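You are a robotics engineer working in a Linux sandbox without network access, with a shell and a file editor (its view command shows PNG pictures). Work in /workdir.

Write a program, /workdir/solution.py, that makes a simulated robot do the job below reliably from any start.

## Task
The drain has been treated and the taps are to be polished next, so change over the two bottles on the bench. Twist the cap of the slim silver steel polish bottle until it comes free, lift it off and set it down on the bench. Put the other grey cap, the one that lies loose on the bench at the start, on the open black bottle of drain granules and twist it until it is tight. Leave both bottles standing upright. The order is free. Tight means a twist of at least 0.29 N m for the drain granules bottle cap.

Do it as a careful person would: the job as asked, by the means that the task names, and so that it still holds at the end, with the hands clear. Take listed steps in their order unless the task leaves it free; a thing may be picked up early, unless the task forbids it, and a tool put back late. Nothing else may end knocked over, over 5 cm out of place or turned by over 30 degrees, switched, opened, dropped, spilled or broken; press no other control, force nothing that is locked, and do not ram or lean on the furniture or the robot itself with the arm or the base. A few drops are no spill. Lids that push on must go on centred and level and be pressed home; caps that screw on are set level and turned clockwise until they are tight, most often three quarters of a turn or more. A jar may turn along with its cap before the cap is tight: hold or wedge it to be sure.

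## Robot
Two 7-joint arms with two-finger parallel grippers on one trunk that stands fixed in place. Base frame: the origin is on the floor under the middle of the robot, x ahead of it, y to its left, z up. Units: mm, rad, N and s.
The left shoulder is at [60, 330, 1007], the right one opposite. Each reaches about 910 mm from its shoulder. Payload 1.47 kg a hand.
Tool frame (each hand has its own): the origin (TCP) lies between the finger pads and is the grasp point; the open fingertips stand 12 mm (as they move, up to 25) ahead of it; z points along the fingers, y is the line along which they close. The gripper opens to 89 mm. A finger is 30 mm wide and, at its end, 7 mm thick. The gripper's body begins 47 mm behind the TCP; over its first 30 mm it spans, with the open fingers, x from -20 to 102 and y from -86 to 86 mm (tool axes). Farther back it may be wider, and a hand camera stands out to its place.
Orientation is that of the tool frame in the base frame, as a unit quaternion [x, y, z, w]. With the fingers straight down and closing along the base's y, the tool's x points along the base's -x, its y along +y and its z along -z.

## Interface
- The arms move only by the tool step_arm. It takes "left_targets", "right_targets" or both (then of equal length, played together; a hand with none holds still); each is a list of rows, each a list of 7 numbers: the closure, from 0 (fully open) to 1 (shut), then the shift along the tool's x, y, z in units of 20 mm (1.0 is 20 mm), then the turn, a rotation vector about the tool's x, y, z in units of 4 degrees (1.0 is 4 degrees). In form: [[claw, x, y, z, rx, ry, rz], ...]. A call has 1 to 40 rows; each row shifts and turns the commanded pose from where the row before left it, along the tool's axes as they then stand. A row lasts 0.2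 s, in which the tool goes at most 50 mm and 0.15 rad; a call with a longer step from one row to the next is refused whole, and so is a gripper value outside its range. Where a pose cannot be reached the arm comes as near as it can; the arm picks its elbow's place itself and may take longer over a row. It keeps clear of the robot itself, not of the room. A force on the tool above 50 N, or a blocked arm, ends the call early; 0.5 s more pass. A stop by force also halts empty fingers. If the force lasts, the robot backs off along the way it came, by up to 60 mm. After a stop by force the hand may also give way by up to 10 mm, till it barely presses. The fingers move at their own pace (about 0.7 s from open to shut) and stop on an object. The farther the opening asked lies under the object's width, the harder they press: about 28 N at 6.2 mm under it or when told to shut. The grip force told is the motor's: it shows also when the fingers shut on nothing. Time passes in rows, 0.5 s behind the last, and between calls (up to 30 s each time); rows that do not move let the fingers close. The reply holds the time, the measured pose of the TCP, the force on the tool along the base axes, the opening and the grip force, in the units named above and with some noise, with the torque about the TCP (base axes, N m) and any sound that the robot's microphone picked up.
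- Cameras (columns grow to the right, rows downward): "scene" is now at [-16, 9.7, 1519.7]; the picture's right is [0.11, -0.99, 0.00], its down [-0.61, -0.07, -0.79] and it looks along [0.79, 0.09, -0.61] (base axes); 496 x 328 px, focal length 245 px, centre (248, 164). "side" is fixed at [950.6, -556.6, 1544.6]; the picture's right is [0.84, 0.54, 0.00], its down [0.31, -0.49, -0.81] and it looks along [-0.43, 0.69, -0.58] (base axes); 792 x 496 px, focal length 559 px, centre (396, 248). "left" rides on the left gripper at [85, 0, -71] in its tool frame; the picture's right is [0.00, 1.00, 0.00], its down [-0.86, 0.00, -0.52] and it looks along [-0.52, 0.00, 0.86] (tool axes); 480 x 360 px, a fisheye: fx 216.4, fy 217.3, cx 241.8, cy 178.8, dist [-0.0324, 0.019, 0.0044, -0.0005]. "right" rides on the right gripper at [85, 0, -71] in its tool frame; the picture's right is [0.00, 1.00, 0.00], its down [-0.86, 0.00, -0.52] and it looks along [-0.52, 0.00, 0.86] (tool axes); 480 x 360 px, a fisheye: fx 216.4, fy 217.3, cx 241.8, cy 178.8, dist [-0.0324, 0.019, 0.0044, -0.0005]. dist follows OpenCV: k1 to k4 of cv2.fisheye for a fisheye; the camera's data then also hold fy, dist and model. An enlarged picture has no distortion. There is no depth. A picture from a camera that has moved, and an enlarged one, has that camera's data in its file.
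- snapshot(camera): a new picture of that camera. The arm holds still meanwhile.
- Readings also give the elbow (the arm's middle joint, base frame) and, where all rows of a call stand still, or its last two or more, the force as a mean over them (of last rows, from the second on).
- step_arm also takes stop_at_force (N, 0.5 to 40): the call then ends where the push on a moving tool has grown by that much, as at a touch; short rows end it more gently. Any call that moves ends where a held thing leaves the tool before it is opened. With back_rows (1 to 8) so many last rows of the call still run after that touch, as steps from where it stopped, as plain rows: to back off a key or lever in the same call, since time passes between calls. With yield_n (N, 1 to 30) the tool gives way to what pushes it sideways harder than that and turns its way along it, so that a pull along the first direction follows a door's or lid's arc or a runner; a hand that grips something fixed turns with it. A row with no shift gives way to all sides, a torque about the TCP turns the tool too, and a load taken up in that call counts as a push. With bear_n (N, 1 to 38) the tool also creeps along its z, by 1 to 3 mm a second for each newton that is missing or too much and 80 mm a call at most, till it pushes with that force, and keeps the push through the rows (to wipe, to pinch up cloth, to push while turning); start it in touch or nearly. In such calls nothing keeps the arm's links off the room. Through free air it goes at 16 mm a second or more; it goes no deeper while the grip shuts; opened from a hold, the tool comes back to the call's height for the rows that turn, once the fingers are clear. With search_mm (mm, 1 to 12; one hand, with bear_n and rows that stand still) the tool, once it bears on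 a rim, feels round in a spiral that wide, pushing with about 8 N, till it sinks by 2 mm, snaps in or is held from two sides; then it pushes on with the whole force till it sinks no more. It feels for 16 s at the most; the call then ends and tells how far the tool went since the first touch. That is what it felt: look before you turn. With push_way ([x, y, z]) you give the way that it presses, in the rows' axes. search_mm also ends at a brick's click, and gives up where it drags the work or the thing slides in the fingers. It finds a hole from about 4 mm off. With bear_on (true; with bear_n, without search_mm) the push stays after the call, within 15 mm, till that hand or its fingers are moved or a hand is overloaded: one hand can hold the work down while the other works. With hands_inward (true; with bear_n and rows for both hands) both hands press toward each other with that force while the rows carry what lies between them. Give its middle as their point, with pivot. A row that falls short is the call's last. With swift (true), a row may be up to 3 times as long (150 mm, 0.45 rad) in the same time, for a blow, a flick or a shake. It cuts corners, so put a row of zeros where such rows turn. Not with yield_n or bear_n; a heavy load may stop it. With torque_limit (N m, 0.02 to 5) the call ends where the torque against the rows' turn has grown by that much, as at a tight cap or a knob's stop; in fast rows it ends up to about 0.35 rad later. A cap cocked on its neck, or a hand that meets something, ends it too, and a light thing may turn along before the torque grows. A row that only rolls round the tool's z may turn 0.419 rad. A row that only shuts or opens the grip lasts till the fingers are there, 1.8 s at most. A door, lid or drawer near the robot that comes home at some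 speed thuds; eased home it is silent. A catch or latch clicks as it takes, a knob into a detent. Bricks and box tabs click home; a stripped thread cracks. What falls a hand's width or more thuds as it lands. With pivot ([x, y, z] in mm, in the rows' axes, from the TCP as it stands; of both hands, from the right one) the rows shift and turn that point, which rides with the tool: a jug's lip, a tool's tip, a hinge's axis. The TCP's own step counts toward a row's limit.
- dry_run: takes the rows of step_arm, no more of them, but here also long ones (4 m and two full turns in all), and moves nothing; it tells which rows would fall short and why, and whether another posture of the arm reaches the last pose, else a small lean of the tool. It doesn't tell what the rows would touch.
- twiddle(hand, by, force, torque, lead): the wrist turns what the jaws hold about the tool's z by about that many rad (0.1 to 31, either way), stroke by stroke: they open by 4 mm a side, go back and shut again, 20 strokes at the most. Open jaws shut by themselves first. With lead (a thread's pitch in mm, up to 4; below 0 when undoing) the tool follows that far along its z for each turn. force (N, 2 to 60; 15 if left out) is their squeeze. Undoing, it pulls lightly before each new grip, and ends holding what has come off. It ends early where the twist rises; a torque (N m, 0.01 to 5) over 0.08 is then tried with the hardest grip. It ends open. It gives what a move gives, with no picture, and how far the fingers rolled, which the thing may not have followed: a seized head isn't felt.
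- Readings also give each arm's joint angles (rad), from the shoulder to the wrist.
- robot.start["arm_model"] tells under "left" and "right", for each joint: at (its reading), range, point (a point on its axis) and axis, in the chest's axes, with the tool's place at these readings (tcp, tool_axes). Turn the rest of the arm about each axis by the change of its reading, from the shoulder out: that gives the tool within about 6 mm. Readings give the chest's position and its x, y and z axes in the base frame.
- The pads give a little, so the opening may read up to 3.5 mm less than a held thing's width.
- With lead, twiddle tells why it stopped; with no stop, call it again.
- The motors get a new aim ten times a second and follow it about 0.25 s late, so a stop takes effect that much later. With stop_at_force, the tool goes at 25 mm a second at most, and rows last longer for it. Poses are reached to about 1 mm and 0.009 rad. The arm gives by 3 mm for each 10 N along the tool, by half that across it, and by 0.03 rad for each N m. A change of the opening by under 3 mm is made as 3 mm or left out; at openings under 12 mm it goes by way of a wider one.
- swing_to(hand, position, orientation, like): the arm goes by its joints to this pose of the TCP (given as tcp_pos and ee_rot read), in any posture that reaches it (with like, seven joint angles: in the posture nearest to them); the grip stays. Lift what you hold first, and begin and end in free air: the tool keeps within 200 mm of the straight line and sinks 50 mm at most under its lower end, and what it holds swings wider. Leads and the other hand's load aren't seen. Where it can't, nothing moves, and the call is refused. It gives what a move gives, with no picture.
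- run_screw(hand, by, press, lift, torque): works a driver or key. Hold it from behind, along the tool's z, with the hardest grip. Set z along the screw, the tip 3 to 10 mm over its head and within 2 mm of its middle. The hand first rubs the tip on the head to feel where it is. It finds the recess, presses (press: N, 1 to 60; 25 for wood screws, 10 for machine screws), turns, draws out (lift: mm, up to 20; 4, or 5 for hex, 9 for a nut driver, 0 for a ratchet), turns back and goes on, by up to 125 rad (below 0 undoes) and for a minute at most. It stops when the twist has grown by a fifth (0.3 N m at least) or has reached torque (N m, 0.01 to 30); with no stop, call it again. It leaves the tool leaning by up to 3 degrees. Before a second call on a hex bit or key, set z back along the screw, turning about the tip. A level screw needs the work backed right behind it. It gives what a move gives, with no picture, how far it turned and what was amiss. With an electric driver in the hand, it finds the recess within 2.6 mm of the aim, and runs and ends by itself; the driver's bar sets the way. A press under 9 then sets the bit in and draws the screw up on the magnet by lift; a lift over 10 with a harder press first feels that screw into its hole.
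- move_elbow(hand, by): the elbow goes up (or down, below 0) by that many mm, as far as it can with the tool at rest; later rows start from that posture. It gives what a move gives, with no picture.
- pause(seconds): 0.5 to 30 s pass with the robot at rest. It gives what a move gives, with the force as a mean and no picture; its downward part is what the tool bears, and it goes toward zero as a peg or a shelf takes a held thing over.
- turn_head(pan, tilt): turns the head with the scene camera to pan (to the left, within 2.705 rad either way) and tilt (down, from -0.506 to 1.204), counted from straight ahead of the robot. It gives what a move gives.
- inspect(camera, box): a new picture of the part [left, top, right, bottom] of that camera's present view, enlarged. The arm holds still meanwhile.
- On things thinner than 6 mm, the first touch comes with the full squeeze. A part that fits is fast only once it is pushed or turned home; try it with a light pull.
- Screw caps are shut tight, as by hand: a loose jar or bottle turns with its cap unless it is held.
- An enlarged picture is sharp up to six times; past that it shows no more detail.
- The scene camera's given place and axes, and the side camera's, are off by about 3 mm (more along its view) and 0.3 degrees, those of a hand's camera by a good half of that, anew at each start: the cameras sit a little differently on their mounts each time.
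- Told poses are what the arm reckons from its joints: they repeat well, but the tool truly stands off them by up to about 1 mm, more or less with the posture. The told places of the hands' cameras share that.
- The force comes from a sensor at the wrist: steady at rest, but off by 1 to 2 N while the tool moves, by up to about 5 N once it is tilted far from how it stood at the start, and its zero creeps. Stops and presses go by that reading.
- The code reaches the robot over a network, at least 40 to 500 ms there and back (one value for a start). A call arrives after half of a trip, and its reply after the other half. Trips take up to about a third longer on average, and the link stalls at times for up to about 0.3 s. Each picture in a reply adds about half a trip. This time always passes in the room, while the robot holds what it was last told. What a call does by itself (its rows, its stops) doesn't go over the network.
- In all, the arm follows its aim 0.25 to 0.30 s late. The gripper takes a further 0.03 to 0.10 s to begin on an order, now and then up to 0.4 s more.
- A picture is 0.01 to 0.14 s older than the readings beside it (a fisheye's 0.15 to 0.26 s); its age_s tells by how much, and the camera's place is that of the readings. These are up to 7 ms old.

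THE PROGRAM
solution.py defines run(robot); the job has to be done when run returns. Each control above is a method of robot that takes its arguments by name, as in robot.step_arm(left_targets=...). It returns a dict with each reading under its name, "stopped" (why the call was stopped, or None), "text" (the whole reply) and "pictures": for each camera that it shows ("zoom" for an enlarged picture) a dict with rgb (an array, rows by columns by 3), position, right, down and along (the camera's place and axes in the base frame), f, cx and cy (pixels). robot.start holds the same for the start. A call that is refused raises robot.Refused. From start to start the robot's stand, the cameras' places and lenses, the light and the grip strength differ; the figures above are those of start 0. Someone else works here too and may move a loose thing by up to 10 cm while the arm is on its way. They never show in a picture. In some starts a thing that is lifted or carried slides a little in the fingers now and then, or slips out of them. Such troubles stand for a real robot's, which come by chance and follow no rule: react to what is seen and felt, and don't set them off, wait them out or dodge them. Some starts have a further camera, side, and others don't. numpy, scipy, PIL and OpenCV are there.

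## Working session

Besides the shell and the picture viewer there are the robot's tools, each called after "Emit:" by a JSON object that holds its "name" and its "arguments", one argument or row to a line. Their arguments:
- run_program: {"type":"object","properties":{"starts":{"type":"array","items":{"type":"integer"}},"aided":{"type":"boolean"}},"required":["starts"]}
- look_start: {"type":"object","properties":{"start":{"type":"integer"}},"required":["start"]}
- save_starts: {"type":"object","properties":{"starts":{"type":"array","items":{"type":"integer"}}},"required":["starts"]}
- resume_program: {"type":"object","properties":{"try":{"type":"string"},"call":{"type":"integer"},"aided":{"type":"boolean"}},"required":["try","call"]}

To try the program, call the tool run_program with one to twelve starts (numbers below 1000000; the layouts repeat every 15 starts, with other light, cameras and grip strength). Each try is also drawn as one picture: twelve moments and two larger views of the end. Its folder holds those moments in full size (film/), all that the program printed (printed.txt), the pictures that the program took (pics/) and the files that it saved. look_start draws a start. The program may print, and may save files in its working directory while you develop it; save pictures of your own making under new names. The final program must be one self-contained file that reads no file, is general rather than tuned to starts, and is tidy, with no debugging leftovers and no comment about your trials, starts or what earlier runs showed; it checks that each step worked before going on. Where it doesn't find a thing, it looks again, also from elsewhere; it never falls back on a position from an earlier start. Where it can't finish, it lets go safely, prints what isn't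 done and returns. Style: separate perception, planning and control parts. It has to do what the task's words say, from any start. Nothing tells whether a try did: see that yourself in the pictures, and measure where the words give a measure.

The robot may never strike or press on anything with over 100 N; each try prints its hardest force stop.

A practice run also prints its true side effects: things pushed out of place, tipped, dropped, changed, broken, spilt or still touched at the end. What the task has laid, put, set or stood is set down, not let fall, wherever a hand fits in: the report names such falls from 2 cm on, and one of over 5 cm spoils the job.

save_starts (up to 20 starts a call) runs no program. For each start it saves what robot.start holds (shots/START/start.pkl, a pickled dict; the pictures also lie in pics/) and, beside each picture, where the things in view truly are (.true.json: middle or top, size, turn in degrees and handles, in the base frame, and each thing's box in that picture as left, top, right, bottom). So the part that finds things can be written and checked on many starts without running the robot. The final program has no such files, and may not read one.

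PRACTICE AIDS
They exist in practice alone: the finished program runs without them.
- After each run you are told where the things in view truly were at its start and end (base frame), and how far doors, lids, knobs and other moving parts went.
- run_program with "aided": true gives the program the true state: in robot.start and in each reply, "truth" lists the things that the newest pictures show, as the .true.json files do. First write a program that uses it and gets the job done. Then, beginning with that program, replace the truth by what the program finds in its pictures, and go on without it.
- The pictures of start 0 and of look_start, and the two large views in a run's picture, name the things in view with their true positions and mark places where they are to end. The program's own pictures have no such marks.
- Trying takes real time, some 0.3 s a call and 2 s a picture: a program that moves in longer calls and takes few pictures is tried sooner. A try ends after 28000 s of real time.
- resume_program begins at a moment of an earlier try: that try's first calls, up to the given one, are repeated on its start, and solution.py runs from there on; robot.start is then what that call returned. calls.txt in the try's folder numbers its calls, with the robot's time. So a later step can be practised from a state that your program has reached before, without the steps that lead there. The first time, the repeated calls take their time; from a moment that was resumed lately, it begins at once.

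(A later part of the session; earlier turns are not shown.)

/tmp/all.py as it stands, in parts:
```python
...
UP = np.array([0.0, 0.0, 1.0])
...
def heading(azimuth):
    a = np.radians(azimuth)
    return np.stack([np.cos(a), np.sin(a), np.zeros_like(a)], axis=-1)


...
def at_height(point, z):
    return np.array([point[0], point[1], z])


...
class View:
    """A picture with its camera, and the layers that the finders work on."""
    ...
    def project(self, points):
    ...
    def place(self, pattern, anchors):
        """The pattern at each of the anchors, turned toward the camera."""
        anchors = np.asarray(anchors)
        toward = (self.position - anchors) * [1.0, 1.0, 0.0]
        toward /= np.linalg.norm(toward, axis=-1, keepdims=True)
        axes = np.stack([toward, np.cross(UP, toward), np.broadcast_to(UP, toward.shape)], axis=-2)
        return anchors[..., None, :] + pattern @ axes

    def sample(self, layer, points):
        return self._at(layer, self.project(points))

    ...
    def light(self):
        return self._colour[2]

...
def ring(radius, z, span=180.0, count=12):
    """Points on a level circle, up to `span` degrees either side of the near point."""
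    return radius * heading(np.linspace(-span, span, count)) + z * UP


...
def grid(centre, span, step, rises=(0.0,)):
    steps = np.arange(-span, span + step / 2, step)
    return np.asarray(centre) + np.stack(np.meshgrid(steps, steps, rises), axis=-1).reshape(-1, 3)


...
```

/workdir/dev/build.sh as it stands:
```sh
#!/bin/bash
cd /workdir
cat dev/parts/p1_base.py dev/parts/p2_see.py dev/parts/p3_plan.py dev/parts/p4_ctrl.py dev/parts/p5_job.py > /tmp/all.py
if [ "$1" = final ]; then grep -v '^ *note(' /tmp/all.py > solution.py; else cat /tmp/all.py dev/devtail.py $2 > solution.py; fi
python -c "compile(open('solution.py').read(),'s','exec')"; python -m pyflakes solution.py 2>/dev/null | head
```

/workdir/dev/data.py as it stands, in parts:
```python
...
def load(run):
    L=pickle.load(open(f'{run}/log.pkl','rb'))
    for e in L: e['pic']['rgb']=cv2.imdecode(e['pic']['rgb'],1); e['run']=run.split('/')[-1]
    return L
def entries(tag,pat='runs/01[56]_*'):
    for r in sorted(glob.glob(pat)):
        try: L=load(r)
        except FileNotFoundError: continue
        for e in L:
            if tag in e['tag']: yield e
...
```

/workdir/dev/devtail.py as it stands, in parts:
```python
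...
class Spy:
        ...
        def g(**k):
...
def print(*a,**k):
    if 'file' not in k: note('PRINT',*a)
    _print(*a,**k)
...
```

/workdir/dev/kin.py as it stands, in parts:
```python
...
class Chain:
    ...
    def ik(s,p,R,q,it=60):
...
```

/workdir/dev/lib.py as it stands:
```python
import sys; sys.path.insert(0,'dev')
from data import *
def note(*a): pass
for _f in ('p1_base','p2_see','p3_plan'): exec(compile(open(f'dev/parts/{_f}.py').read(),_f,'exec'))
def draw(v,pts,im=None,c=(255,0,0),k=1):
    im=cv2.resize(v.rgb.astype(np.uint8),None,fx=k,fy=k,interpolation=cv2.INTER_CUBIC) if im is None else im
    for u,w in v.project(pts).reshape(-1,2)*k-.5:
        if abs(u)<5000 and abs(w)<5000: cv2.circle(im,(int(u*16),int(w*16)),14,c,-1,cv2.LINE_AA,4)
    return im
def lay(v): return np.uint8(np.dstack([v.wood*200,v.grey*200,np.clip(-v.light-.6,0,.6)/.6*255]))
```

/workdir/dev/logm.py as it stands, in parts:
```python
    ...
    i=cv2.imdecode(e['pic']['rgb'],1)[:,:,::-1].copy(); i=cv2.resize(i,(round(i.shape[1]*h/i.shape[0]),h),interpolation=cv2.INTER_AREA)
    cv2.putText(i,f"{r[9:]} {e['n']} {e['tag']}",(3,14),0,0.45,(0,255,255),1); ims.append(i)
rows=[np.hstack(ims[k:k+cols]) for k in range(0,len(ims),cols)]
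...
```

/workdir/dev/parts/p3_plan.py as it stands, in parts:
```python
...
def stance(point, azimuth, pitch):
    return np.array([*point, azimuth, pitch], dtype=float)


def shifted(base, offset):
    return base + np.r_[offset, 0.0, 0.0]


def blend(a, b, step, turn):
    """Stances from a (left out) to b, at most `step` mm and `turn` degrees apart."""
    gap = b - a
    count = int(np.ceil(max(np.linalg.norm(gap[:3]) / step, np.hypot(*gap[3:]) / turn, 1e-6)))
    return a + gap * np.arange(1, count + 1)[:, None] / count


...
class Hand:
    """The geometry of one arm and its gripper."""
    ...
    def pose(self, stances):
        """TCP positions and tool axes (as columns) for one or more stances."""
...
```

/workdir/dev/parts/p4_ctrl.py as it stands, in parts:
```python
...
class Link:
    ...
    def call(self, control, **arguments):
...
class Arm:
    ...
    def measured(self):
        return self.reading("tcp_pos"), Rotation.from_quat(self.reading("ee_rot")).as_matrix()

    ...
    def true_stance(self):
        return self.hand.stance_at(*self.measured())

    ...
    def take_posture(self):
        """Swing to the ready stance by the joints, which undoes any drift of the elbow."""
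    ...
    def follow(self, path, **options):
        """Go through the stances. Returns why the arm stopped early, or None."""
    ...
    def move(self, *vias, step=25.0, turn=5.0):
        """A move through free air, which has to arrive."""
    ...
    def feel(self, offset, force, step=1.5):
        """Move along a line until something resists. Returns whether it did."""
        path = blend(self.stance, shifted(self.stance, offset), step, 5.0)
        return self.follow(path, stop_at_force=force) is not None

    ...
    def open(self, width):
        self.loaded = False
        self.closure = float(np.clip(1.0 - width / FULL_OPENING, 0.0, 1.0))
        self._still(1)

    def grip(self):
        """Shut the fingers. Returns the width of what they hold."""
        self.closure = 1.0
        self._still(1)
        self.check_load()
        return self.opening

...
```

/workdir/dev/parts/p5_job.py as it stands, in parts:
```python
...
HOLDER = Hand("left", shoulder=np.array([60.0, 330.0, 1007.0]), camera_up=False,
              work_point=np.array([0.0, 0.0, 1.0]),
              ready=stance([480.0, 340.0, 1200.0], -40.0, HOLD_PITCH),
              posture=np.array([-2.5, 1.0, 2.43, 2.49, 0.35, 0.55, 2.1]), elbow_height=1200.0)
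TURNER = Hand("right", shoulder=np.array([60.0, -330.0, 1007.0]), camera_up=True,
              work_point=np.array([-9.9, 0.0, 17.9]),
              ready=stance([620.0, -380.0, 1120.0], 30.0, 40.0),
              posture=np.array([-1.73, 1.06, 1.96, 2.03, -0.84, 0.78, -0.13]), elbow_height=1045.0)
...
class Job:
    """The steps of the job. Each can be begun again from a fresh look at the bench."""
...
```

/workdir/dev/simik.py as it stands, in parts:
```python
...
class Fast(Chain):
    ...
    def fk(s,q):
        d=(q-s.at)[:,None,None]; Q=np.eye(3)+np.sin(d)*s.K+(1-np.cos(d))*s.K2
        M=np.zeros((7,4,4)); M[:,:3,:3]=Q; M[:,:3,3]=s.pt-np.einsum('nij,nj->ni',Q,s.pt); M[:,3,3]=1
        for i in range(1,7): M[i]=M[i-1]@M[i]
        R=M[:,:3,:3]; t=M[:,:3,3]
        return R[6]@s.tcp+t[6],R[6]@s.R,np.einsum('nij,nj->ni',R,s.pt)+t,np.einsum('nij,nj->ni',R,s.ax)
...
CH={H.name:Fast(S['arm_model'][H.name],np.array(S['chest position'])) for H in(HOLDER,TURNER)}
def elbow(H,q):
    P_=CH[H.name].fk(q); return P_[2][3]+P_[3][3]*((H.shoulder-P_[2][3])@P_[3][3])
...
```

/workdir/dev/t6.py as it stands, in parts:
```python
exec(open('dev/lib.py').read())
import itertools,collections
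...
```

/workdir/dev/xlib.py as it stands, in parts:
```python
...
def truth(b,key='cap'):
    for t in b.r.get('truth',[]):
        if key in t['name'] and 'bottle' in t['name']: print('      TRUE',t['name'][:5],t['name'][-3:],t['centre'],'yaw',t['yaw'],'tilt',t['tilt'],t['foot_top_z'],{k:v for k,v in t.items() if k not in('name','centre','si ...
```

```bash
cd /workdir; grep -v "route\|bottle drain\|bottle steel\|standing" runs/020_start3/notes.txt | cut -c1-170 | head -150
```

```text
[1]       TRUTH drain cap [770.0, -170.0, 869.0] 0
[3]       TRUTH steel cap [790.0, 200.0, 1067.0] 0
[16] work place [789.2 -21.4 861.4] (np.float64(-6.0), np.float64(50.0))
[21] wears -2.50
[21] top False [ 789.3  -21.1 1111.4] [0.2 0.3 2. ] 0.85
[25] wears -2.77
[25] top False [ 788.8  -20.5 1108.2] [-0.5  0.5 -1.2] 0.92
[25] axis (788.6-21.3j) camera error (0.7+0.3j)
[32] bench 860.78 861.38
[35]       TRUTH drain cap [770.0, -170.0, 894.0] 0
[37]       TRUTH drain cap [721.0, -186.0, 869.0] 180
[37]    STOP step_arm stopped in row 5 (right hand): the held thing left the tool; the commanded pose is now the measured 
[37] PRINT Setback: what the right hand held has slipped out of it.
[59] bench 860.84 860.78
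[62]       TRUTH drain cap [721.0, -186.0, 894.0] 180
[64]       TRUTH drain cap [705.0, -261.0, 897.0] 180
[66]       TRUTH drain cap [705.0, -263.0, 896.0] 95
[68]       TRUTH drain cap [705.0, -263.0, 878.0] 97
[69]       TRUTH drain cap [701.0, -260.0, 877.0] 90
[75] lying Cap(centre=array([ 699.3, -260.5,  877.8]), lie='side', axis=np.float64(92.0)) 0.97
[79] lying Cap(centre=array([ 699.6, -261.7,  877.8]), lie='side', axis=np.float64(88.0)) 0.81
[84] lying Cap(centre=array([ 699.8, -262. ,  877.8]), lie='side', axis=np.float64(88.0)) 0.82
[86] bench 860.80 860.84
[89]       TRUTH drain cap [700.0, -259.0, 902.0] 90
[91]       TRUTH drain cap [715.0, -253.0, 904.0] 90
[93]       TRUTH drain cap [715.0, -255.0, 888.0] 4
[95]       TRUTH drain cap [716.0, -256.0, 870.0] 4
[96]       TRUTH drain cap [716.0, -256.0, 869.0] 0
[108] work place [788.5 -22.1 860.8] (np.float64(-6.0), np.float64(50.0))
[113] wears -2.52
[113] top False [ 788.8  -22.4 1111.9] [ 0.2 -0.2  3.1] 0.82
[117] wears -2.77
[117] top False [ 788.2  -22.6 1112. ] [-0.6 -0.2  3.2] 0.96
[117] axis (788.6-23j) camera error (0.1+0.6j)
[124] bench 861.21 860.80
[127]       TRUTH drain cap [716.0, -258.0, 894.0] 0
[129]       TRUTH drain cap [923.0, -128.0, 880.0] 133
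[129]    STOP step_arm stopped in row 22 (right hand): the held thing left the tool; the commanded pose is now the measured
[129]    TEXT heard: thud, thud
[129] PRINT Setback: what the right hand held has slipped out of it.
[130]       TRUTH drain cap [935.0, -128.0, 869.0] 180
[144] lying Cap(centre=array([ 720.2, -433.2,  878.2]), lie='side', axis=np.float64(144.0)) 0.77
[149] lying Cap(centre=array([ 741. , -381.1,  878.2]), lie='side', axis=np.float64(56.0)) 0.66
[152] lying Cap(centre=array([ 715.8, -362.8,  878.2]), lie='side', axis=np.float64(32.0)) 0.71
[153] lying Cap(centre=array([ 624.6, -411.8,  878.2]), lie='side', axis=np.float64(144.0)) 0.83
[157] lying Cap(centre=array([ 606.9, -384.5,  878.2]), lie='side', axis=np.float64(176.0)) 0.74
[161] lying Cap(centre=array([ 598.1, -369.4,  878.2]), lie='side', axis=np.float64(176.0)) 0.69
[164] PRINT Setback: the cap cannot be reached.
[176] lying Cap(centre=array([ 719.6, -432.9,  878.2]), lie='side', axis=np.float64(144.0)) 0.77
[181] lying Cap(centre=array([ 697.9, -369.1,  878.2]), lie='side', axis=np.float64(148.0)) 0.66
[188] lying Cap(centre=array([ 648.2, -330.4,  878.2]), lie='side', axis=np.float64(172.0)) 0.66
[191] PRINT Setback: the cap cannot be reached.
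[203] lying Cap(centre=array([ 719.7, -433.7,  878.2]), lie='side', axis=np.float64(144.0)) 0.77
[208] lying Cap(centre=array([ 773.2, -400.2,  878.2]), lie='side', axis=np.float64(56.0)) 0.64
[215] lying Cap(centre=array([ 647.1, -331.9,  878.2]), lie='side', axis=np.float64(172.0)) 0.66
[218] PRINT Setback: the cap cannot be reached.
[231] PRINT Setback: the cap cannot be reached.
[246] work place [708.3 179.1 861.2] (np.float64(10.0), np.float64(66.0))
[247]       TRUTH steel tle [711.0, 177.0, 967.0] 2
[247]       TRUTH steel cap [707.0, 178.0, 1068.0] 2
[257] wears 0.12
[257] top True [ 712.6  173.7 1083. ] [ 4.2 -5.4  5.8] 0.81
[261] wears 0.15
[261] top True [ 712.9  174.  1082.5] [0.3 0.4 5.3] 0.55
[261] axis (713.1+173.5j) camera error (-0.1+0.5j)
[266] undone 56.04 [ 1.7 -1.2  0.9]
[271] undone 112.01 [ 1.  -0.7  0.8]
[276] undone 167.94 [1.1 0.2 2.3]
[282] undone 223.47 [1.1 0.8 1.2]
[288] undone 279.27 [2.1 0.7 3.6]
[289]       TRUTH steel cap [713.0, 174.0, 1087.0] 0
[290]       TRUTH steel cap [713.0, 174.0, 1115.0] 0
[291] set down [728.1  83.5 870.2  46.8  35. ]
[292]       TRUTH steel cap [780.0, 110.0, 869.0] 180
[292]    STOP step_arm stopped in row 24 (right hand): the held thing left the tool; the commanded pose is now the measured
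[292] PRINT Setback: what the right hand held has slipped out of it.
[314] bench 861.02 861.21
[317]       TRUTH steel cap [781.0, 109.0, 894.0] 180
[319]       TRUTH steel cap [705.0, -192.0, 896.0] 180
[321]       TRUTH steel cap [705.0, -194.0, 895.0] 95
[323]       TRUTH steel cap [705.0, -193.0, 878.0] 95
[324]       TRUTH steel cap [695.0, -193.0, 876.0] 90
[330] lying Cap(centre=array([ 691.1, -193.4,  876.5]), lie='side', axis=np.float64(96.0)) 0.97
[334] lying Cap(centre=array([ 690.5, -194. ,  876.5]), lie='side', axis=np.float64(96.0)) 0.82
[339] lying Cap(centre=array([ 690.7, -194.6,  876.5]), lie='side', axis=np.float64(96.0)) 0.82
[341] bench 861.22 861.02
[344]       TRUTH steel cap [691.0, -193.0, 901.0] 90
[346]       TRUTH steel cap [705.0, -187.0, 901.0] 90
[348]       TRUTH steel cap [710.0, -234.0, 869.0] 180
[348]    STOP step_arm stopped in row 4 (right hand): the held thing left the tool; the commanded pose is now the measured 
[348] PRINT Setback: what the right hand held has slipped out of it.
[369] bench 860.84 861.22
[372]       TRUTH steel cap [710.0, -234.0, 894.0] 180
[374]       TRUTH steel cap [726.0, -264.0, 869.0] 180
[374]    STOP step_arm stopped in row 8 (right hand): the held thing left the tool; the commanded pose is now the measured 
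[374] PRINT Setback: what the right hand held has slipped out of it.
[395] bench 861.08 860.84
[398]       TRUTH steel cap [726.0, -265.0, 894.0] 180
[400]       TRUTH steel cap [710.0, -324.0, 895.0] 180
[402]       TRUTH steel cap [709.0, -327.0, 893.0] 99
[404]       TRUTH steel cap [709.0, -328.0, 877.0] 99
[405]       TRUTH steel cap [708.0, -323.0, 876.0] 90
[411] lying Cap(centre=array([ 706.8, -323.4,  876.6]), lie='side', axis=np.float64(84.0)) 0.97
[415] lying Cap(centre=array([ 706.7, -323.7,  876.6]), lie='side', axis=np.float64(88.0)) 0.83
[420] lying Cap(centre=array([ 706.8, -324.3,  876.6]), lie='side', axis=np.float64(84.0)) 0.83
[422] bench 861.03 861.08
[425]       TRUTH steel cap [706.0, -323.0, 900.0] 90
[429]       TRUTH steel cap [707.0, -321.0, 886.0] 5
[431]       TRUTH steel cap [707.0, -320.0, 870.0] 5
[432]       TRUTH steel cap [708.0, -320.0, 869.0] 0
[455]       TRUTH steel tle [786.0, 198.0, 967.0] 1
[467] PRINT Not done: capping the drain granules bottle: the cap cannot be reached.
[467] PRINT Done: uncapping the steel polish bottle.
[467] PRINT Done: leaving both bottles upright in their places.
```

```bash
cd /workdir; grep -v "route\|bottle drain\|bottle steel\|standing" runs/020_start0/notes.txt | cut -c1-170 | head -120; echo; grep -v "route\|bottle drain\|bottle steel\|standing" runs/020_start1/notes.txt | cut -c1-170 | head -120
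```

```text
[1]       TRUTH drain cap [770.0, -170.0, 869.0] 0
[3]       TRUTH steel cap [790.0, 200.0, 1067.0] 0
[16] work place [790.4 -19.3 860.3] (np.float64(-6.0), np.float64(50.0))
[21] wears -2.55
[21] top False [ 789.5  -19.9 1107.7] [-0.9 -0.5 -0.6] 0.88
[25] wears -2.90
[25] top False [ 790.3  -20.3 1108.1] [ 0.8 -0.4 -0.2] 0.94
[25] axis (790.3-19.3j) camera error (-0.7-0.6j)
[32] bench 860.60 860.32
[35]       TRUTH drain cap [770.0, -172.0, 894.0] 0
[37]    STOP step_arm stopped in row 18 (right hand): the held thing left the tool; the commanded pose is now the measured
[37]    TEXT heard: thud
[37] PRINT Setback: what the right hand held has slipped out of it.
[59] bench 860.61 860.60
[61]       TRUTH drain cap [667.0, -377.0, 869.0] 180
[62]       TRUTH drain cap [666.0, -377.0, 893.0] 180
[64]       TRUTH drain cap [708.0, -313.0, 897.0] 180
[66]       TRUTH drain cap [707.0, -318.0, 893.0] 97
[68]       TRUTH drain cap [707.0, -317.0, 878.0] 97
[69]       TRUTH drain cap [709.0, -314.0, 877.0] 90
[75] lying Cap(centre=array([ 705.4, -314.9,  877.6]), lie='side', axis=np.float64(88.0)) 0.95
[79] lying Cap(centre=array([ 708.9, -317.8,  877.6]), lie='side', axis=np.float64(84.0)) 0.80
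[84] lying Cap(centre=array([ 709. , -317.5,  877.6]), lie='side', axis=np.float64(84.0)) 0.80
[86] bench 860.52 860.61
[89]       TRUTH drain cap [708.0, -314.0, 902.0] 90
[93]       TRUTH drain cap [708.0, -312.0, 886.0] 5
[95]       TRUTH drain cap [708.0, -311.0, 870.0] 5
[96]       TRUTH drain cap [709.0, -312.0, 869.0] 0
[108] work place [791.6 -18.3 860.5] (np.float64(-6.0), np.float64(50.0))
[113] wears -2.46
[113] top False [ 791.4  -19.2 1107.8] [-0.1 -0.9 -0.7] 0.89
[117] wears -2.93
[117] top False [ 791.9  -19.1 1104.1] [ 0.4  0.1 -4.5] 0.92
[117] axis (791.6-18.7j) camera error (-0.1-0.4j)
[124] bench 860.39 860.52
[127]       TRUTH drain cap [709.0, -316.0, 894.0] 0
[129]       TRUTH drain cap [793.0, -17.0, 1146.0] 0
[132]       TRUTH drain cap [794.0, -17.0, 1124.0] 0
[136] top True [ 793.5  -18.1 1130.8] [ 1.9  0.6 -4.6] 0.64
[139]       TRUTH drain cap [792.0, -19.0, 1106.0] 0
[139] seat [ -1.7  -1.  -24.8] short by -0.06
[142] turned 55.38 twist 0.05 [-1.3  1.4  0.1]
[148] turned 111.07 twist 0.03 [ 1.7  1.1 -2.6]
[154] turned 166.89 twist -0.01 [ 1.6  0.6 -2.5]
[160] turned 222.60 twist 0.01 [ 0.7  0.  -0.2]
[166]    STOP step_arm stopped in row 11 (right hand): the torque grew by the amount asked; the commanded pose is now the m
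[167] turned 251.53 twist -0.18 [ 0.3 -0.4 -0.1]
[169] turned 253.23 twist 0.24 [ 0.2 -0.5  0.3]
[171] turned 255.99 twist 0.15 [ 0.4 -0.8  0.3]
[172]    STOP step_arm stopped in row 3 (right hand): the torque grew by the amount asked; the commanded pose is now the me
[173] turned 257.96 twist -0.34 [ 0.3  0.4 -0.1]
[175] turned 259.41 twist 0.18 [ 0.4 -0.1  0.2]
[177] turned 261.56 twist 0.42 [ 0.7 -0.8  0.3]
[179] turned 263.83 twist 0.46 [ 0.8 -0.7 -0.2]
[181] turned 266.30 twist 0.49 [ 0.3 -0.8 -0.2]
[183] turned 268.86 twist 0.50 [ 0.1 -0.8 -0.2]
[185] turned 271.32 twist 0.50 [ 0.3 -0.9  0. ]
[187] turned 273.63 twist 0.61 [ 0.2 -1.3 -0.2]
[208] work place [710.  181.2 860.4] (np.float64(10.0), np.float64(66.0))
[209]       TRUTH steel tle [711.0, 181.0, 971.0] 0
[209]       TRUTH steel cap [711.0, 181.0, 1072.0] 0
[219] wears 0.10
[219] top True [ 711.   179.  1079.8] [ 1.  -2.2  3.4] 0.89
[223] wears 0.14
[223] top True [ 710.   179.7 1078.7] [-1.   0.7  2.3] 0.61
[223] axis (711.1+180.3j) camera error (-1.2-0.4j)
[228] undone 55.84 [0.6 0.4 3. ]
[233] undone 111.52 [1.3 0.6 3.2]
[238] undone 167.28 [0.6 1.1 2.8]
[244] undone 223.00 [0.6 2.3 1.8]
[250] undone 278.53 [1.5 1.2 1.9]
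[251]       TRUTH steel cap [712.0, 178.0, 1087.0] 0
[252]       TRUTH steel cap [711.0, 178.0, 1115.0] 0
[253] set down [726.1  75.3 869.4  31.3  35. ]
[254]       TRUTH steel cap [727.0, 72.0, 895.0] 1
[256]       TRUTH steel cap [726.0, 71.0, 870.0] 3
[266]       TRUTH steel tle [792.0, 201.0, 973.0] 1
[292] PRINT Done: capping the drain granules bottle.
[292] PRINT Done: uncapping the steel polish bottle.
[292] PRINT Done: leaving both bottles upright in their places.

[1]       TRUTH drain cap [670.0, -170.0, 869.0] 0
[16] work place [687.8 -19.3 862.1] (np.float64(-2.0), np.float64(54.0))
[21] wears -2.54
[21] top False [ 690.4  -20.1 1110.6] [ 2.5 -0.8  0.5] 0.89
[25] wears -2.88
[25] top False [ 691.1  -19.6 1108.6] [ 0.7  0.6 -1.6] 0.91
[25] axis (690.2-19.2j) camera error (0.2-0.9j)
[32] bench 861.10 862.13
[35]       TRUTH drain cap [670.0, -171.0, 893.0] 0
[37]       TRUTH drain cap [690.0, -16.0, 1146.0] 0
[39]       TRUTH drain cap [690.0, -16.0, 1124.0] 0
[43] top True [ 690.   -16.6 1134.7] [-0.2  2.6 -1.4] 0.69
[46]       TRUTH drain cap [691.0, -19.0, 1106.0] 0
[46] seat [  1.1  -3.  -25.2] short by 0.18
[49] turned 55.52 twist 0.01 [ 2.   3.1 -0.3]
[56] turned 111.62 twist -0.03 [1.4 1.4 0. ]
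[62] turned 167.38 twist -0.00 [ 1.2 -0.2 -0.5]
[68] turned 223.35 twist -0.01 [ 1.1  0.2 -0.2]
[73]    STOP step_arm stopped in row 11 (right hand): the torque grew by the amount asked; the commanded pose is now the m
[74] turned 251.47 twist -0.22 [0.5 0.9 0.3]
[76] turned 253.25 twist 0.15 [0.3 1.4 0.6]
[78] turned 255.39 twist 0.28 [0.6 0.8 0.1]
[80] turned 257.94 twist 0.27 [-0.2  1.1  0. ]
[82] turned 260.23 twist 0.32 [0.4 1.1 0.3]
[84] turned 262.77 twist 0.43 [0.4 0.4 0. ]
[86] turned 265.09 twist 0.45 [ 0.6  0.5 -0.3]
[88] turned 267.81 twist 0.43 [0.2 0.8 0. ]
[90] turned 270.28 twist 0.46 [0.3 0.5 0. ]
[92] turned 272.39 twist 0.48 [ 0.7  0.9 -0.1]
[94] turned 275.26 twist 0.48 [ 0.2  0.5 -0.1]
[96] turned 277.16 twist 0.67 [0.5 0.2 0. ]
[116] work place [686.4 201.9 861.1] (np.float64(14.0), np.float64(70.0))
[121] wears -0.07
[121] top True [ 689.1  196.3 1083.4] [ 2.7 -5.6  6.3] 0.97
[125] wears 0.17
[125] top True [ 688.   196.1 1083.6] [-1.1 -0.1  6.5] 0.71
[125] axis (688.4+197.2j) camera error (-0.7-0.9j)
[130] undone 55.90 [-0.5  1.7  3.1]
[135] undone 111.45 [-0.9  2.3  3.3]
[140] undone 167.05 [-1.4  2.1  3.7]
[146] undone 222.79 [0.2 2.4 2.4]
[152] undone 278.38 [1.3 1.1 3.5]
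[153]       TRUTH steel cap [689.0, 196.0, 1086.0] 1
[154]       TRUTH steel cap [690.0, 196.0, 1113.0] 1
[155] set down [658.4 122.2 870.1  52.1  35. ]
[156]       TRUTH steel cap [660.0, 120.0, 893.0] 1
[158]       TRUTH steel cap [659.0, 119.0, 869.0] 1
[187] PRINT Done: capping the drain granules bottle.
[187] PRINT Done: uncapping the steel polish bottle.
[187] PRINT Done: leaving both bottles upright in their places.
```

```bash
cd /workdir; cat > dev/x2.py <<'EOF'
def run(robot):
    np.set_printoptions(precision=1)
    S=Spy(robot); J=Job(S); r=J.turner; r.take_posture()
    J.link.call('snapshot',camera='right'); CN='drain granules bottle cap'
    T=lambda:np.array(S.truth[CN]['centre'])
    r.move(stance([700,-300,1000],5,35))
    for rnd in range(2):
      for name,deeper,pitch,dz in(('now',0,35,0),('deep',8,35,-1.5),('steep',12,70,0)):
        t=S.truth[CN]
        if 20<t['tilt']<160 or not(640<T()[0]<850 and T()[1]<-120): print('unusable',t['centre'],t['tilt']); return
        r.open(52); K=T(); az=5; g=stance(at_height(K,869.5+dz)+deeper*heading(az),az,pitch)
        if pitch>40: g=stance(at_height(K,867.5)+9.5*heading(az+180),az,pitch)
        r.move(shifted(g,50*UP)); r.move(g,step=10); w=r.grip()
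        def rel():
            p,R=r.measured(); return (R.T@(T()-p)).round(1),S.truth[CN]['tilt'],r.opening
        print(name,'gripped',*rel()); last=rel()[0]; out=[]
        for k in range(14):
            goal=stance([740,-230-(k%2)*130,g[2]+25],az,pitch)
            st=r.follow(blend(r.stance,shifted(r.stance,25*UP) if k==0 else goal,15,5))
            now=rel()
            if np.abs(now[0]-last).max()>1.5: print('   carry',k,*now,'hand',r.true_stance[:3].round(),'cap',T()); last=now[0]
            if r.opening<12: break
        else:
            r.feel(-35*UP,3)
        r.open(52); r.move(shifted(r.stance,60*UP)); J.link.call('pause',seconds=1.0)
EOF
dev/build.sh x dev/x2.py
```

```text
(no output)
```

Emit:
{"name": "run_program", "arguments": {
  "starts": [3,0],
  "aided": true
}}

```text
start 3: the program ran to its end; ended at 159 s after 90 calls; force stops 0; side effects: none; picture: runs/021_start3/film.png
truly, at the start (base frame, mm): steel polish bottle middle [790.0, 200.0, 966.0], turned -90.0 degrees; drain granules bottle middle [790.0, -20.0, 984.0], turned -90.0 degrees
truly, at the end (base frame, mm): steel polish bottle middle [790.0, 200.0, 966.0], turned -90.0 degrees; drain granules bottle middle [790.0, -20.0, 984.0], turned -90.0 degrees; drain granules bottle cap middle [749.0, -359.0, 869.0], turned -99.0 degrees; electric toothbrush middle [990.0, -480.0, 935.0], turned -90.0 degrees; bench jug middle [975.0, -200.0, 932.0], turned 0.0 degrees; toothbrush head middle [988.0, -480.0, 1049.0], turned -90.0 degrees; bench right top drawer middle [856.0, -570.0, 722.0], slid to 0.0 (shut 0.0, open 400.0); straightener arm middle [1063.0, -303.0, 878.0], turned to 9.0 degrees (shut 0.0, open 9.0); heated roller middle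 [962.0, -101.0, 890.0], turned -90.0 degrees; silicone heat mat middle [1075.0, -320.0, 861.0], turned -90.0 degrees; rechargeable battery middle [919.0, -650.0, 867.0], turned -94.0 degrees; hair straightener middle [1075.0, -330.0, 878.0], turned -90.0 degrees; rechargeable battery middle [959.0, -650.0, 867.0], turned -89.0 degrees; heated roller middle [950.0, -49.0, 890.0], turned -90.0 degrees; bath salts pot middle [1110.0, -440.0, 903.0], turned -98.0 degrees; bench third top drawer middle [856.0, -70.0, 722.0], slid to 0.0 (shut 0.0, open 400.0)
truly, parts that move: electric toothbrush power button slides from 0 (shut) to 3 (open) mm: -0 at the start, -0 to -0 on the way, -0 at the end; straightener arm turns from 0 (shut) to 9 (open) degrees: 9 at the start, 9 to 9 on the way, 9 at the end; bench third top drawer slides from 0 (shut) to 400 (open) mm: 0 at the start, 0 to 0 on the way, 0 at the end; bench right top drawer slides from 0 (shut) to 400 (open) mm: 0 at the start, 0 to 0 on the way, 0 at the end; roller heater switch slides from 0 (shut) to 18 (open) mm: 0 at the start, 0 to 0 on the way, 0 at the end; hair straightener heat slider slides from 0 (shut) to 24 (open) mm: 0 at the start, 0 to 0 on the way, 0 at the end
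now gripped [-8.6 -0.5 18.8] 0 33.3
   carry 1 [-24.2   1.4  34.3] 13 33.3 hand [ 739. -362.  894.] cap [ 744. -363.  873.]
   carry 2 [-25.2   2.7  39.8] 0 0.0 hand [ 739. -356.  894.] cap [ 748. -358.  869.]
deep gripped [-13.7  -0.9  11.2] 0 33.3
   carry 2 [-41.5  32.5  15.3] 0 0.0 hand [ 739. -259.  893.] cap [ 722. -293.  869.]
steep gripped [-1.2 -0.8 20.3] 0 33.6
   carry 2 [-10.6  26.6  42.9] 0 0.0 hand [ 741. -262.  893.] cap [ 751. -288.  869.]
now gripped [-10.2  -0.9  18.3] 0 33.3
   carry 12 [-30.    6.3  33.3] 0 0.0 hand [ 739. -230.  894.] cap [ 741. -236.  869.]
deep gripped [-14.3  -0.3  10.1] 0 32.7
   carry 6 [-43.6  21.4  10.7] 0 0.0 hand [ 739. -231.  893.] cap [ 716. -254.  869.]
steep gripped [-0.4 -0.6 20.9] 0 33.3

start 0: the program ran to its end; ended at 145 s after 78 calls; force stops 0; side effects: drain granules/cap tipped; picture: runs/021_start0/film.png
truly, at the start (base frame, mm): steel polish bottle middle [790.0, 200.0, 966.0], turned -90.0 degrees; drain granules bottle middle [790.0, -20.0, 984.0], turned -90.0 degrees
truly, at the end (base frame, mm): 
truly, parts that move: electric toothbrush power button slides from 0 (shut) to 3 (open) mm: -0 at the start, -0 to -0 on the way, -0 at the end; straightener arm turns from 0 (shut) to 9 (open) degrees: 9 at the start, 9 to 9 on the way, 9 at the end; bench third top drawer slides from 0 (shut) to 400 (open) mm: 0 at the start, 0 to 0 on the way, 0 at the end; bench right top drawer slides from 0 (shut) to 400 (open) mm: 0 at the start, 0 to 0 on the way, 0 at the end
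now gripped [-8.8  0.7 18.7] 0 33.2
   carry 1 [-24.9 -31.4  41.5] 0 0.0 hand [ 745. -325.  895.] cap [ 753. -293.  869.]
deep gripped [-13.5   0.3  10.9] 0 32.9
   carry 1 [-14.1   0.1   8.9] 3 32.9 hand [ 739. -360.  893.] cap [ 729. -361.  895.]
steep gripped [ 0.6  0.2 20.6] 0 33.2
   carry 2 [ 1.2  0.4 18.6] 4 33.2 hand [ 739. -231.  893.] cap [ 750. -230.  896.]
   carry 3 [-23.5   7.2  35.7] 7 32.9 hand [ 739. -360.  892.] cap [ 733. -368.  871.]
   carry 4 [-27.4  17.6  36.5] 0 0.0 hand [ 740. -356.  892.] cap [ 731. -374.  869.]
now gripped [-10.3  -0.1  18.4] 0 33.2
   carry 6 [-33.4  10.5  28.7] 0 0.0 hand [ 740. -230.  894.] cap [ 736. -241.  869.]
deep gripped [-13.9   0.2  11. ] 0 32.9
   carry 1 [  -4.9 -119.1   24. ] 0 0.0 hand [ 739. -360.  894.] cap [ 737. -241.  894.]
steep gripped [ 8.5  0.4 -3.8] 0 0.0
   carry 0 [-0.1  0.9 19.7] 0 0.0 hand [ 727. -241.  892.] cap [ 737. -241.  894.]
```

```bash
cd /workdir; python - <<'EOF'
exec(open('dev/lib.py').read())
L=load('runs/020_start3')
ims=[]
for e in L:
    if 138<=e['n']<=164:
        im=e['pic']['rgb'].copy(); cv2.putText(im,f"{e['n']} {e['tag']}",(5,25),0,0.7,(255,0,0),2)
        if C in e['truth']:
            u=View(e['pic']).project(np.array([935,-128,869.])); cv2.circle(im,(int(u[0]),int(u[1])),14,(255,0,0),1)
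        ims.append(im)
__import__('data').grid(ims,5,270)
EOF
```

```text
(no output)
```

View /workdir/pics/m.png

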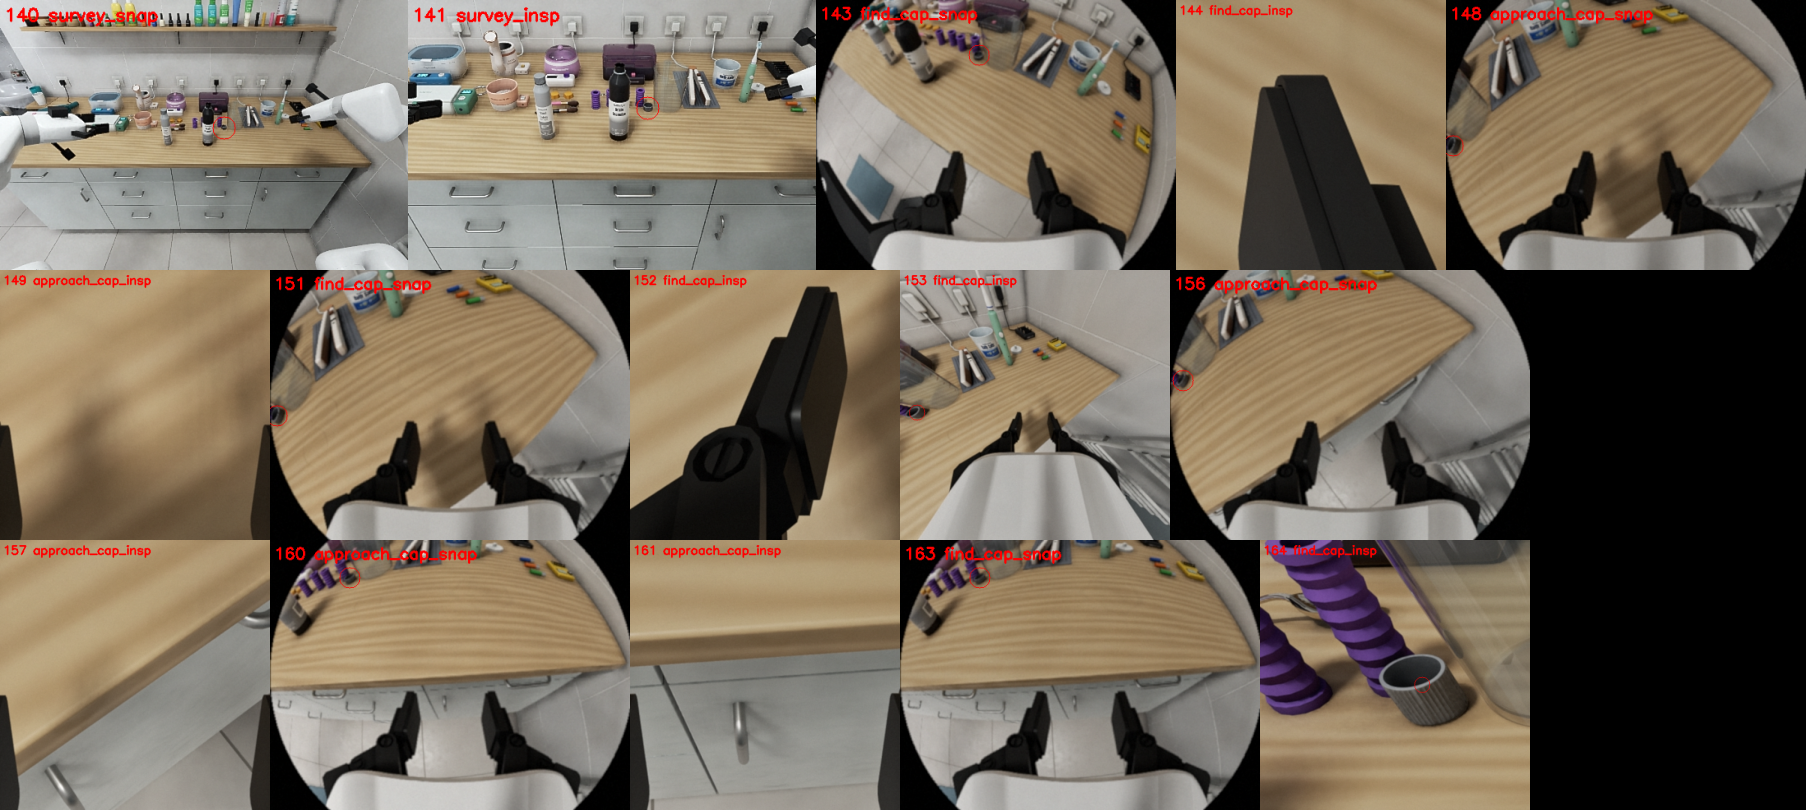

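```bash
cd /workdir; python - <<'EOF'
exec(open('dev/simik.py').read())
import itertools
for e in itertools.chain(entries('cap_zoom2'),entries('cap_zoom1','runs/016_start[34]'),entries('cap_zoom0','runs/016_start[34]')):
    v=View(e['pic']); c=T(e,C); t=e['truth'][C]['tilt']
    if t==180 or e['n']<40:
        pts=v.place(np.vstack([ring(r,0.,count=25) for r in(3,8,12)]),c+(0 if t==90 else 6)*UP); print(e['run'],t,np.percentile(v.sample(v.light,pts),[5,25,50,90]))
for r in('020_start3','020_start0','020_start1','018_start2'):
  for e in load('runs/'+r):
    if e['tag']=='approach_cap_snap':
        v=View(e['pic']); m=np.zeros(v.light.shape,bool); m[200:290,130:350]=1; x=v.light[m&(v.grey>.5)&(v.light<-1)]; print(r,'finger',np.percentile(x,[10,50,75,90,97])); break
F=Hand("left",HOLDER.shoulder,True,TURNER.work_point,None,None,0); st=stance([620,380,1120],-30,40); c=CH['left']
print(c.fk(np.zeros(7))[2:])
p,R=F.pose(st); rng=np.random.default_rng(0); sols=[]
for i in range(300):
    q,err=c.ik(p,R,rng.uniform(-2.5,2.5,7)*[1,.6,1,0,.6,.3,.3]+[0,0,0,2,0,.8,0],100)
    el=elbow(F,q)
    if err<1 and el[1]>500 and 1130<el[2]<1200 and all(np.abs(q-s).max()>.2 for s in sols): sols.append(q); print(q,el)
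EOF
```

```text
016_start10 180 [-1.56 -0.68 -0.64 -0.58]
016_start10 180 [-1.47 -0.68 -0.64 -0.58]
016_start4 180 [-1.13 -0.67 -0.62 -0.48]
016_start4 180 [-0.93 -0.66 -0.61 -0.53]
016_start5 180 [-1.36 -0.99 -0.69 -0.61]
016_start5 180 [-1.53 -0.88 -0.68 -0.62]
016_start3 90 [-2.4  -0.34 -0.14  0.1 ]
016_start3 90 [-2.41 -0.42 -0.19  0.04]
016_start4 90 [-2.37 -0.34 -0.14  0.09]
016_start4 90 [-2.34 -0.42 -0.14  0.06]
016_start3 0 [-0.07 -0.07 -0.06 -0.05]
016_start4 0 [-0.08 -0.07 -0.06 -0.04]
020_start3 finger [-2.43 -1.92 -1.69 -1.48 -1.44]
020_start0 finger [-2.39 -1.88 -1.68 -1.49 -1.46]
020_start1 finger [-2.45 -1.85 -1.63 -1.47 -1.42]
018_start2 finger [-2.4  -1.87 -1.68 -1.53 -1.46]
(array([[  60.  ,  330.1 , 1007.  ],
       [  60.  ,  330.1 , 1007.  ],
       [  60.  ,  330.09, 1300.04],
       [ 112.51,  330.1 , 1299.98],
       [  34.98,  330.12, 1642.42],
       [  34.98,  330.12, 1642.42],
       [ -41.1 ,  330.11, 1739.43]]), array([[ 0.,  0., -1.],
       [ 0.,  1.,  0.],
       [ 0.,  0., -1.],
       [ 0.,  1.,  0.],
       [ 0., -0., -1.],
       [ 0.,  1.,  0.],
       [ 0.,  0., -1.]]))
[-1.75  1.    1.95  2.04 -0.77  0.74 -0.17] [  65.27  571.79 1180.63]
[ 1.44 -1.1  -1.17  2.03 -0.9   0.81 -0.1 ] [  74.49  585.93 1158.45]
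[ 1.34 -0.92 -1.21  2.05 -0.65  0.68 -0.24] [  58.2   556.84 1199.83]
[-1.66  1.18  2.    2.02 -1.    0.88 -0.04] [  84.14  596.46 1137.62]
```

```bash
cd /workdir; ls; ls dev dev/parts; wc -l dev/parts/*.py; cat dev/build.sh
```

```text
dev
pics
runs
shots
solution.py
start0
dev:
aid.py
build.sh
collect.py
data.py
devtail.py
e1.py
e10.py
e11.py
e2.py
e3.py
e4.py
e5.py
e6.py
e7.py
e8.py
e9.py
kin.py
lib.py
logm.py
mont.py
parts
simik.py
spy.py
t1.py
t10.py
t11.py
t12.py
t13.py
t14.py
t15.py
t16.py
t17.py
t18.py
t19.py
t2.py
t20.py
t3.py
t4.py
t5.py
t6.py
t7.py
t8.py
t9.py
util.py
x1.py
x2.py
xlib.py

dev/parts:
p1_base.py
p2_see.py
p3_plan.py
p4_ctrl.py
p5_job.py
   81 dev/parts/p1_base.py
  311 dev/parts/p2_see.py
  294 dev/parts/p3_plan.py
  165 dev/parts/p4_ctrl.py
  469 dev/parts/p5_job.py
 1320 total
#!/bin/bash
cd /workdir
cat dev/parts/p1_base.py dev/parts/p2_see.py dev/parts/p3_plan.py dev/parts/p4_ctrl.py dev/parts/p5_job.py > /tmp/all.py
if [ "$1" = final ]; then grep -v '^ *note(' /tmp/all.py > solution.py; else cat /tmp/all.py dev/devtail.py $2 > solution.py; fi
python -c "compile(open('solution.py').read(),'s','exec')"; python -m pyflakes solution.py 2>/dev/null | head
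```

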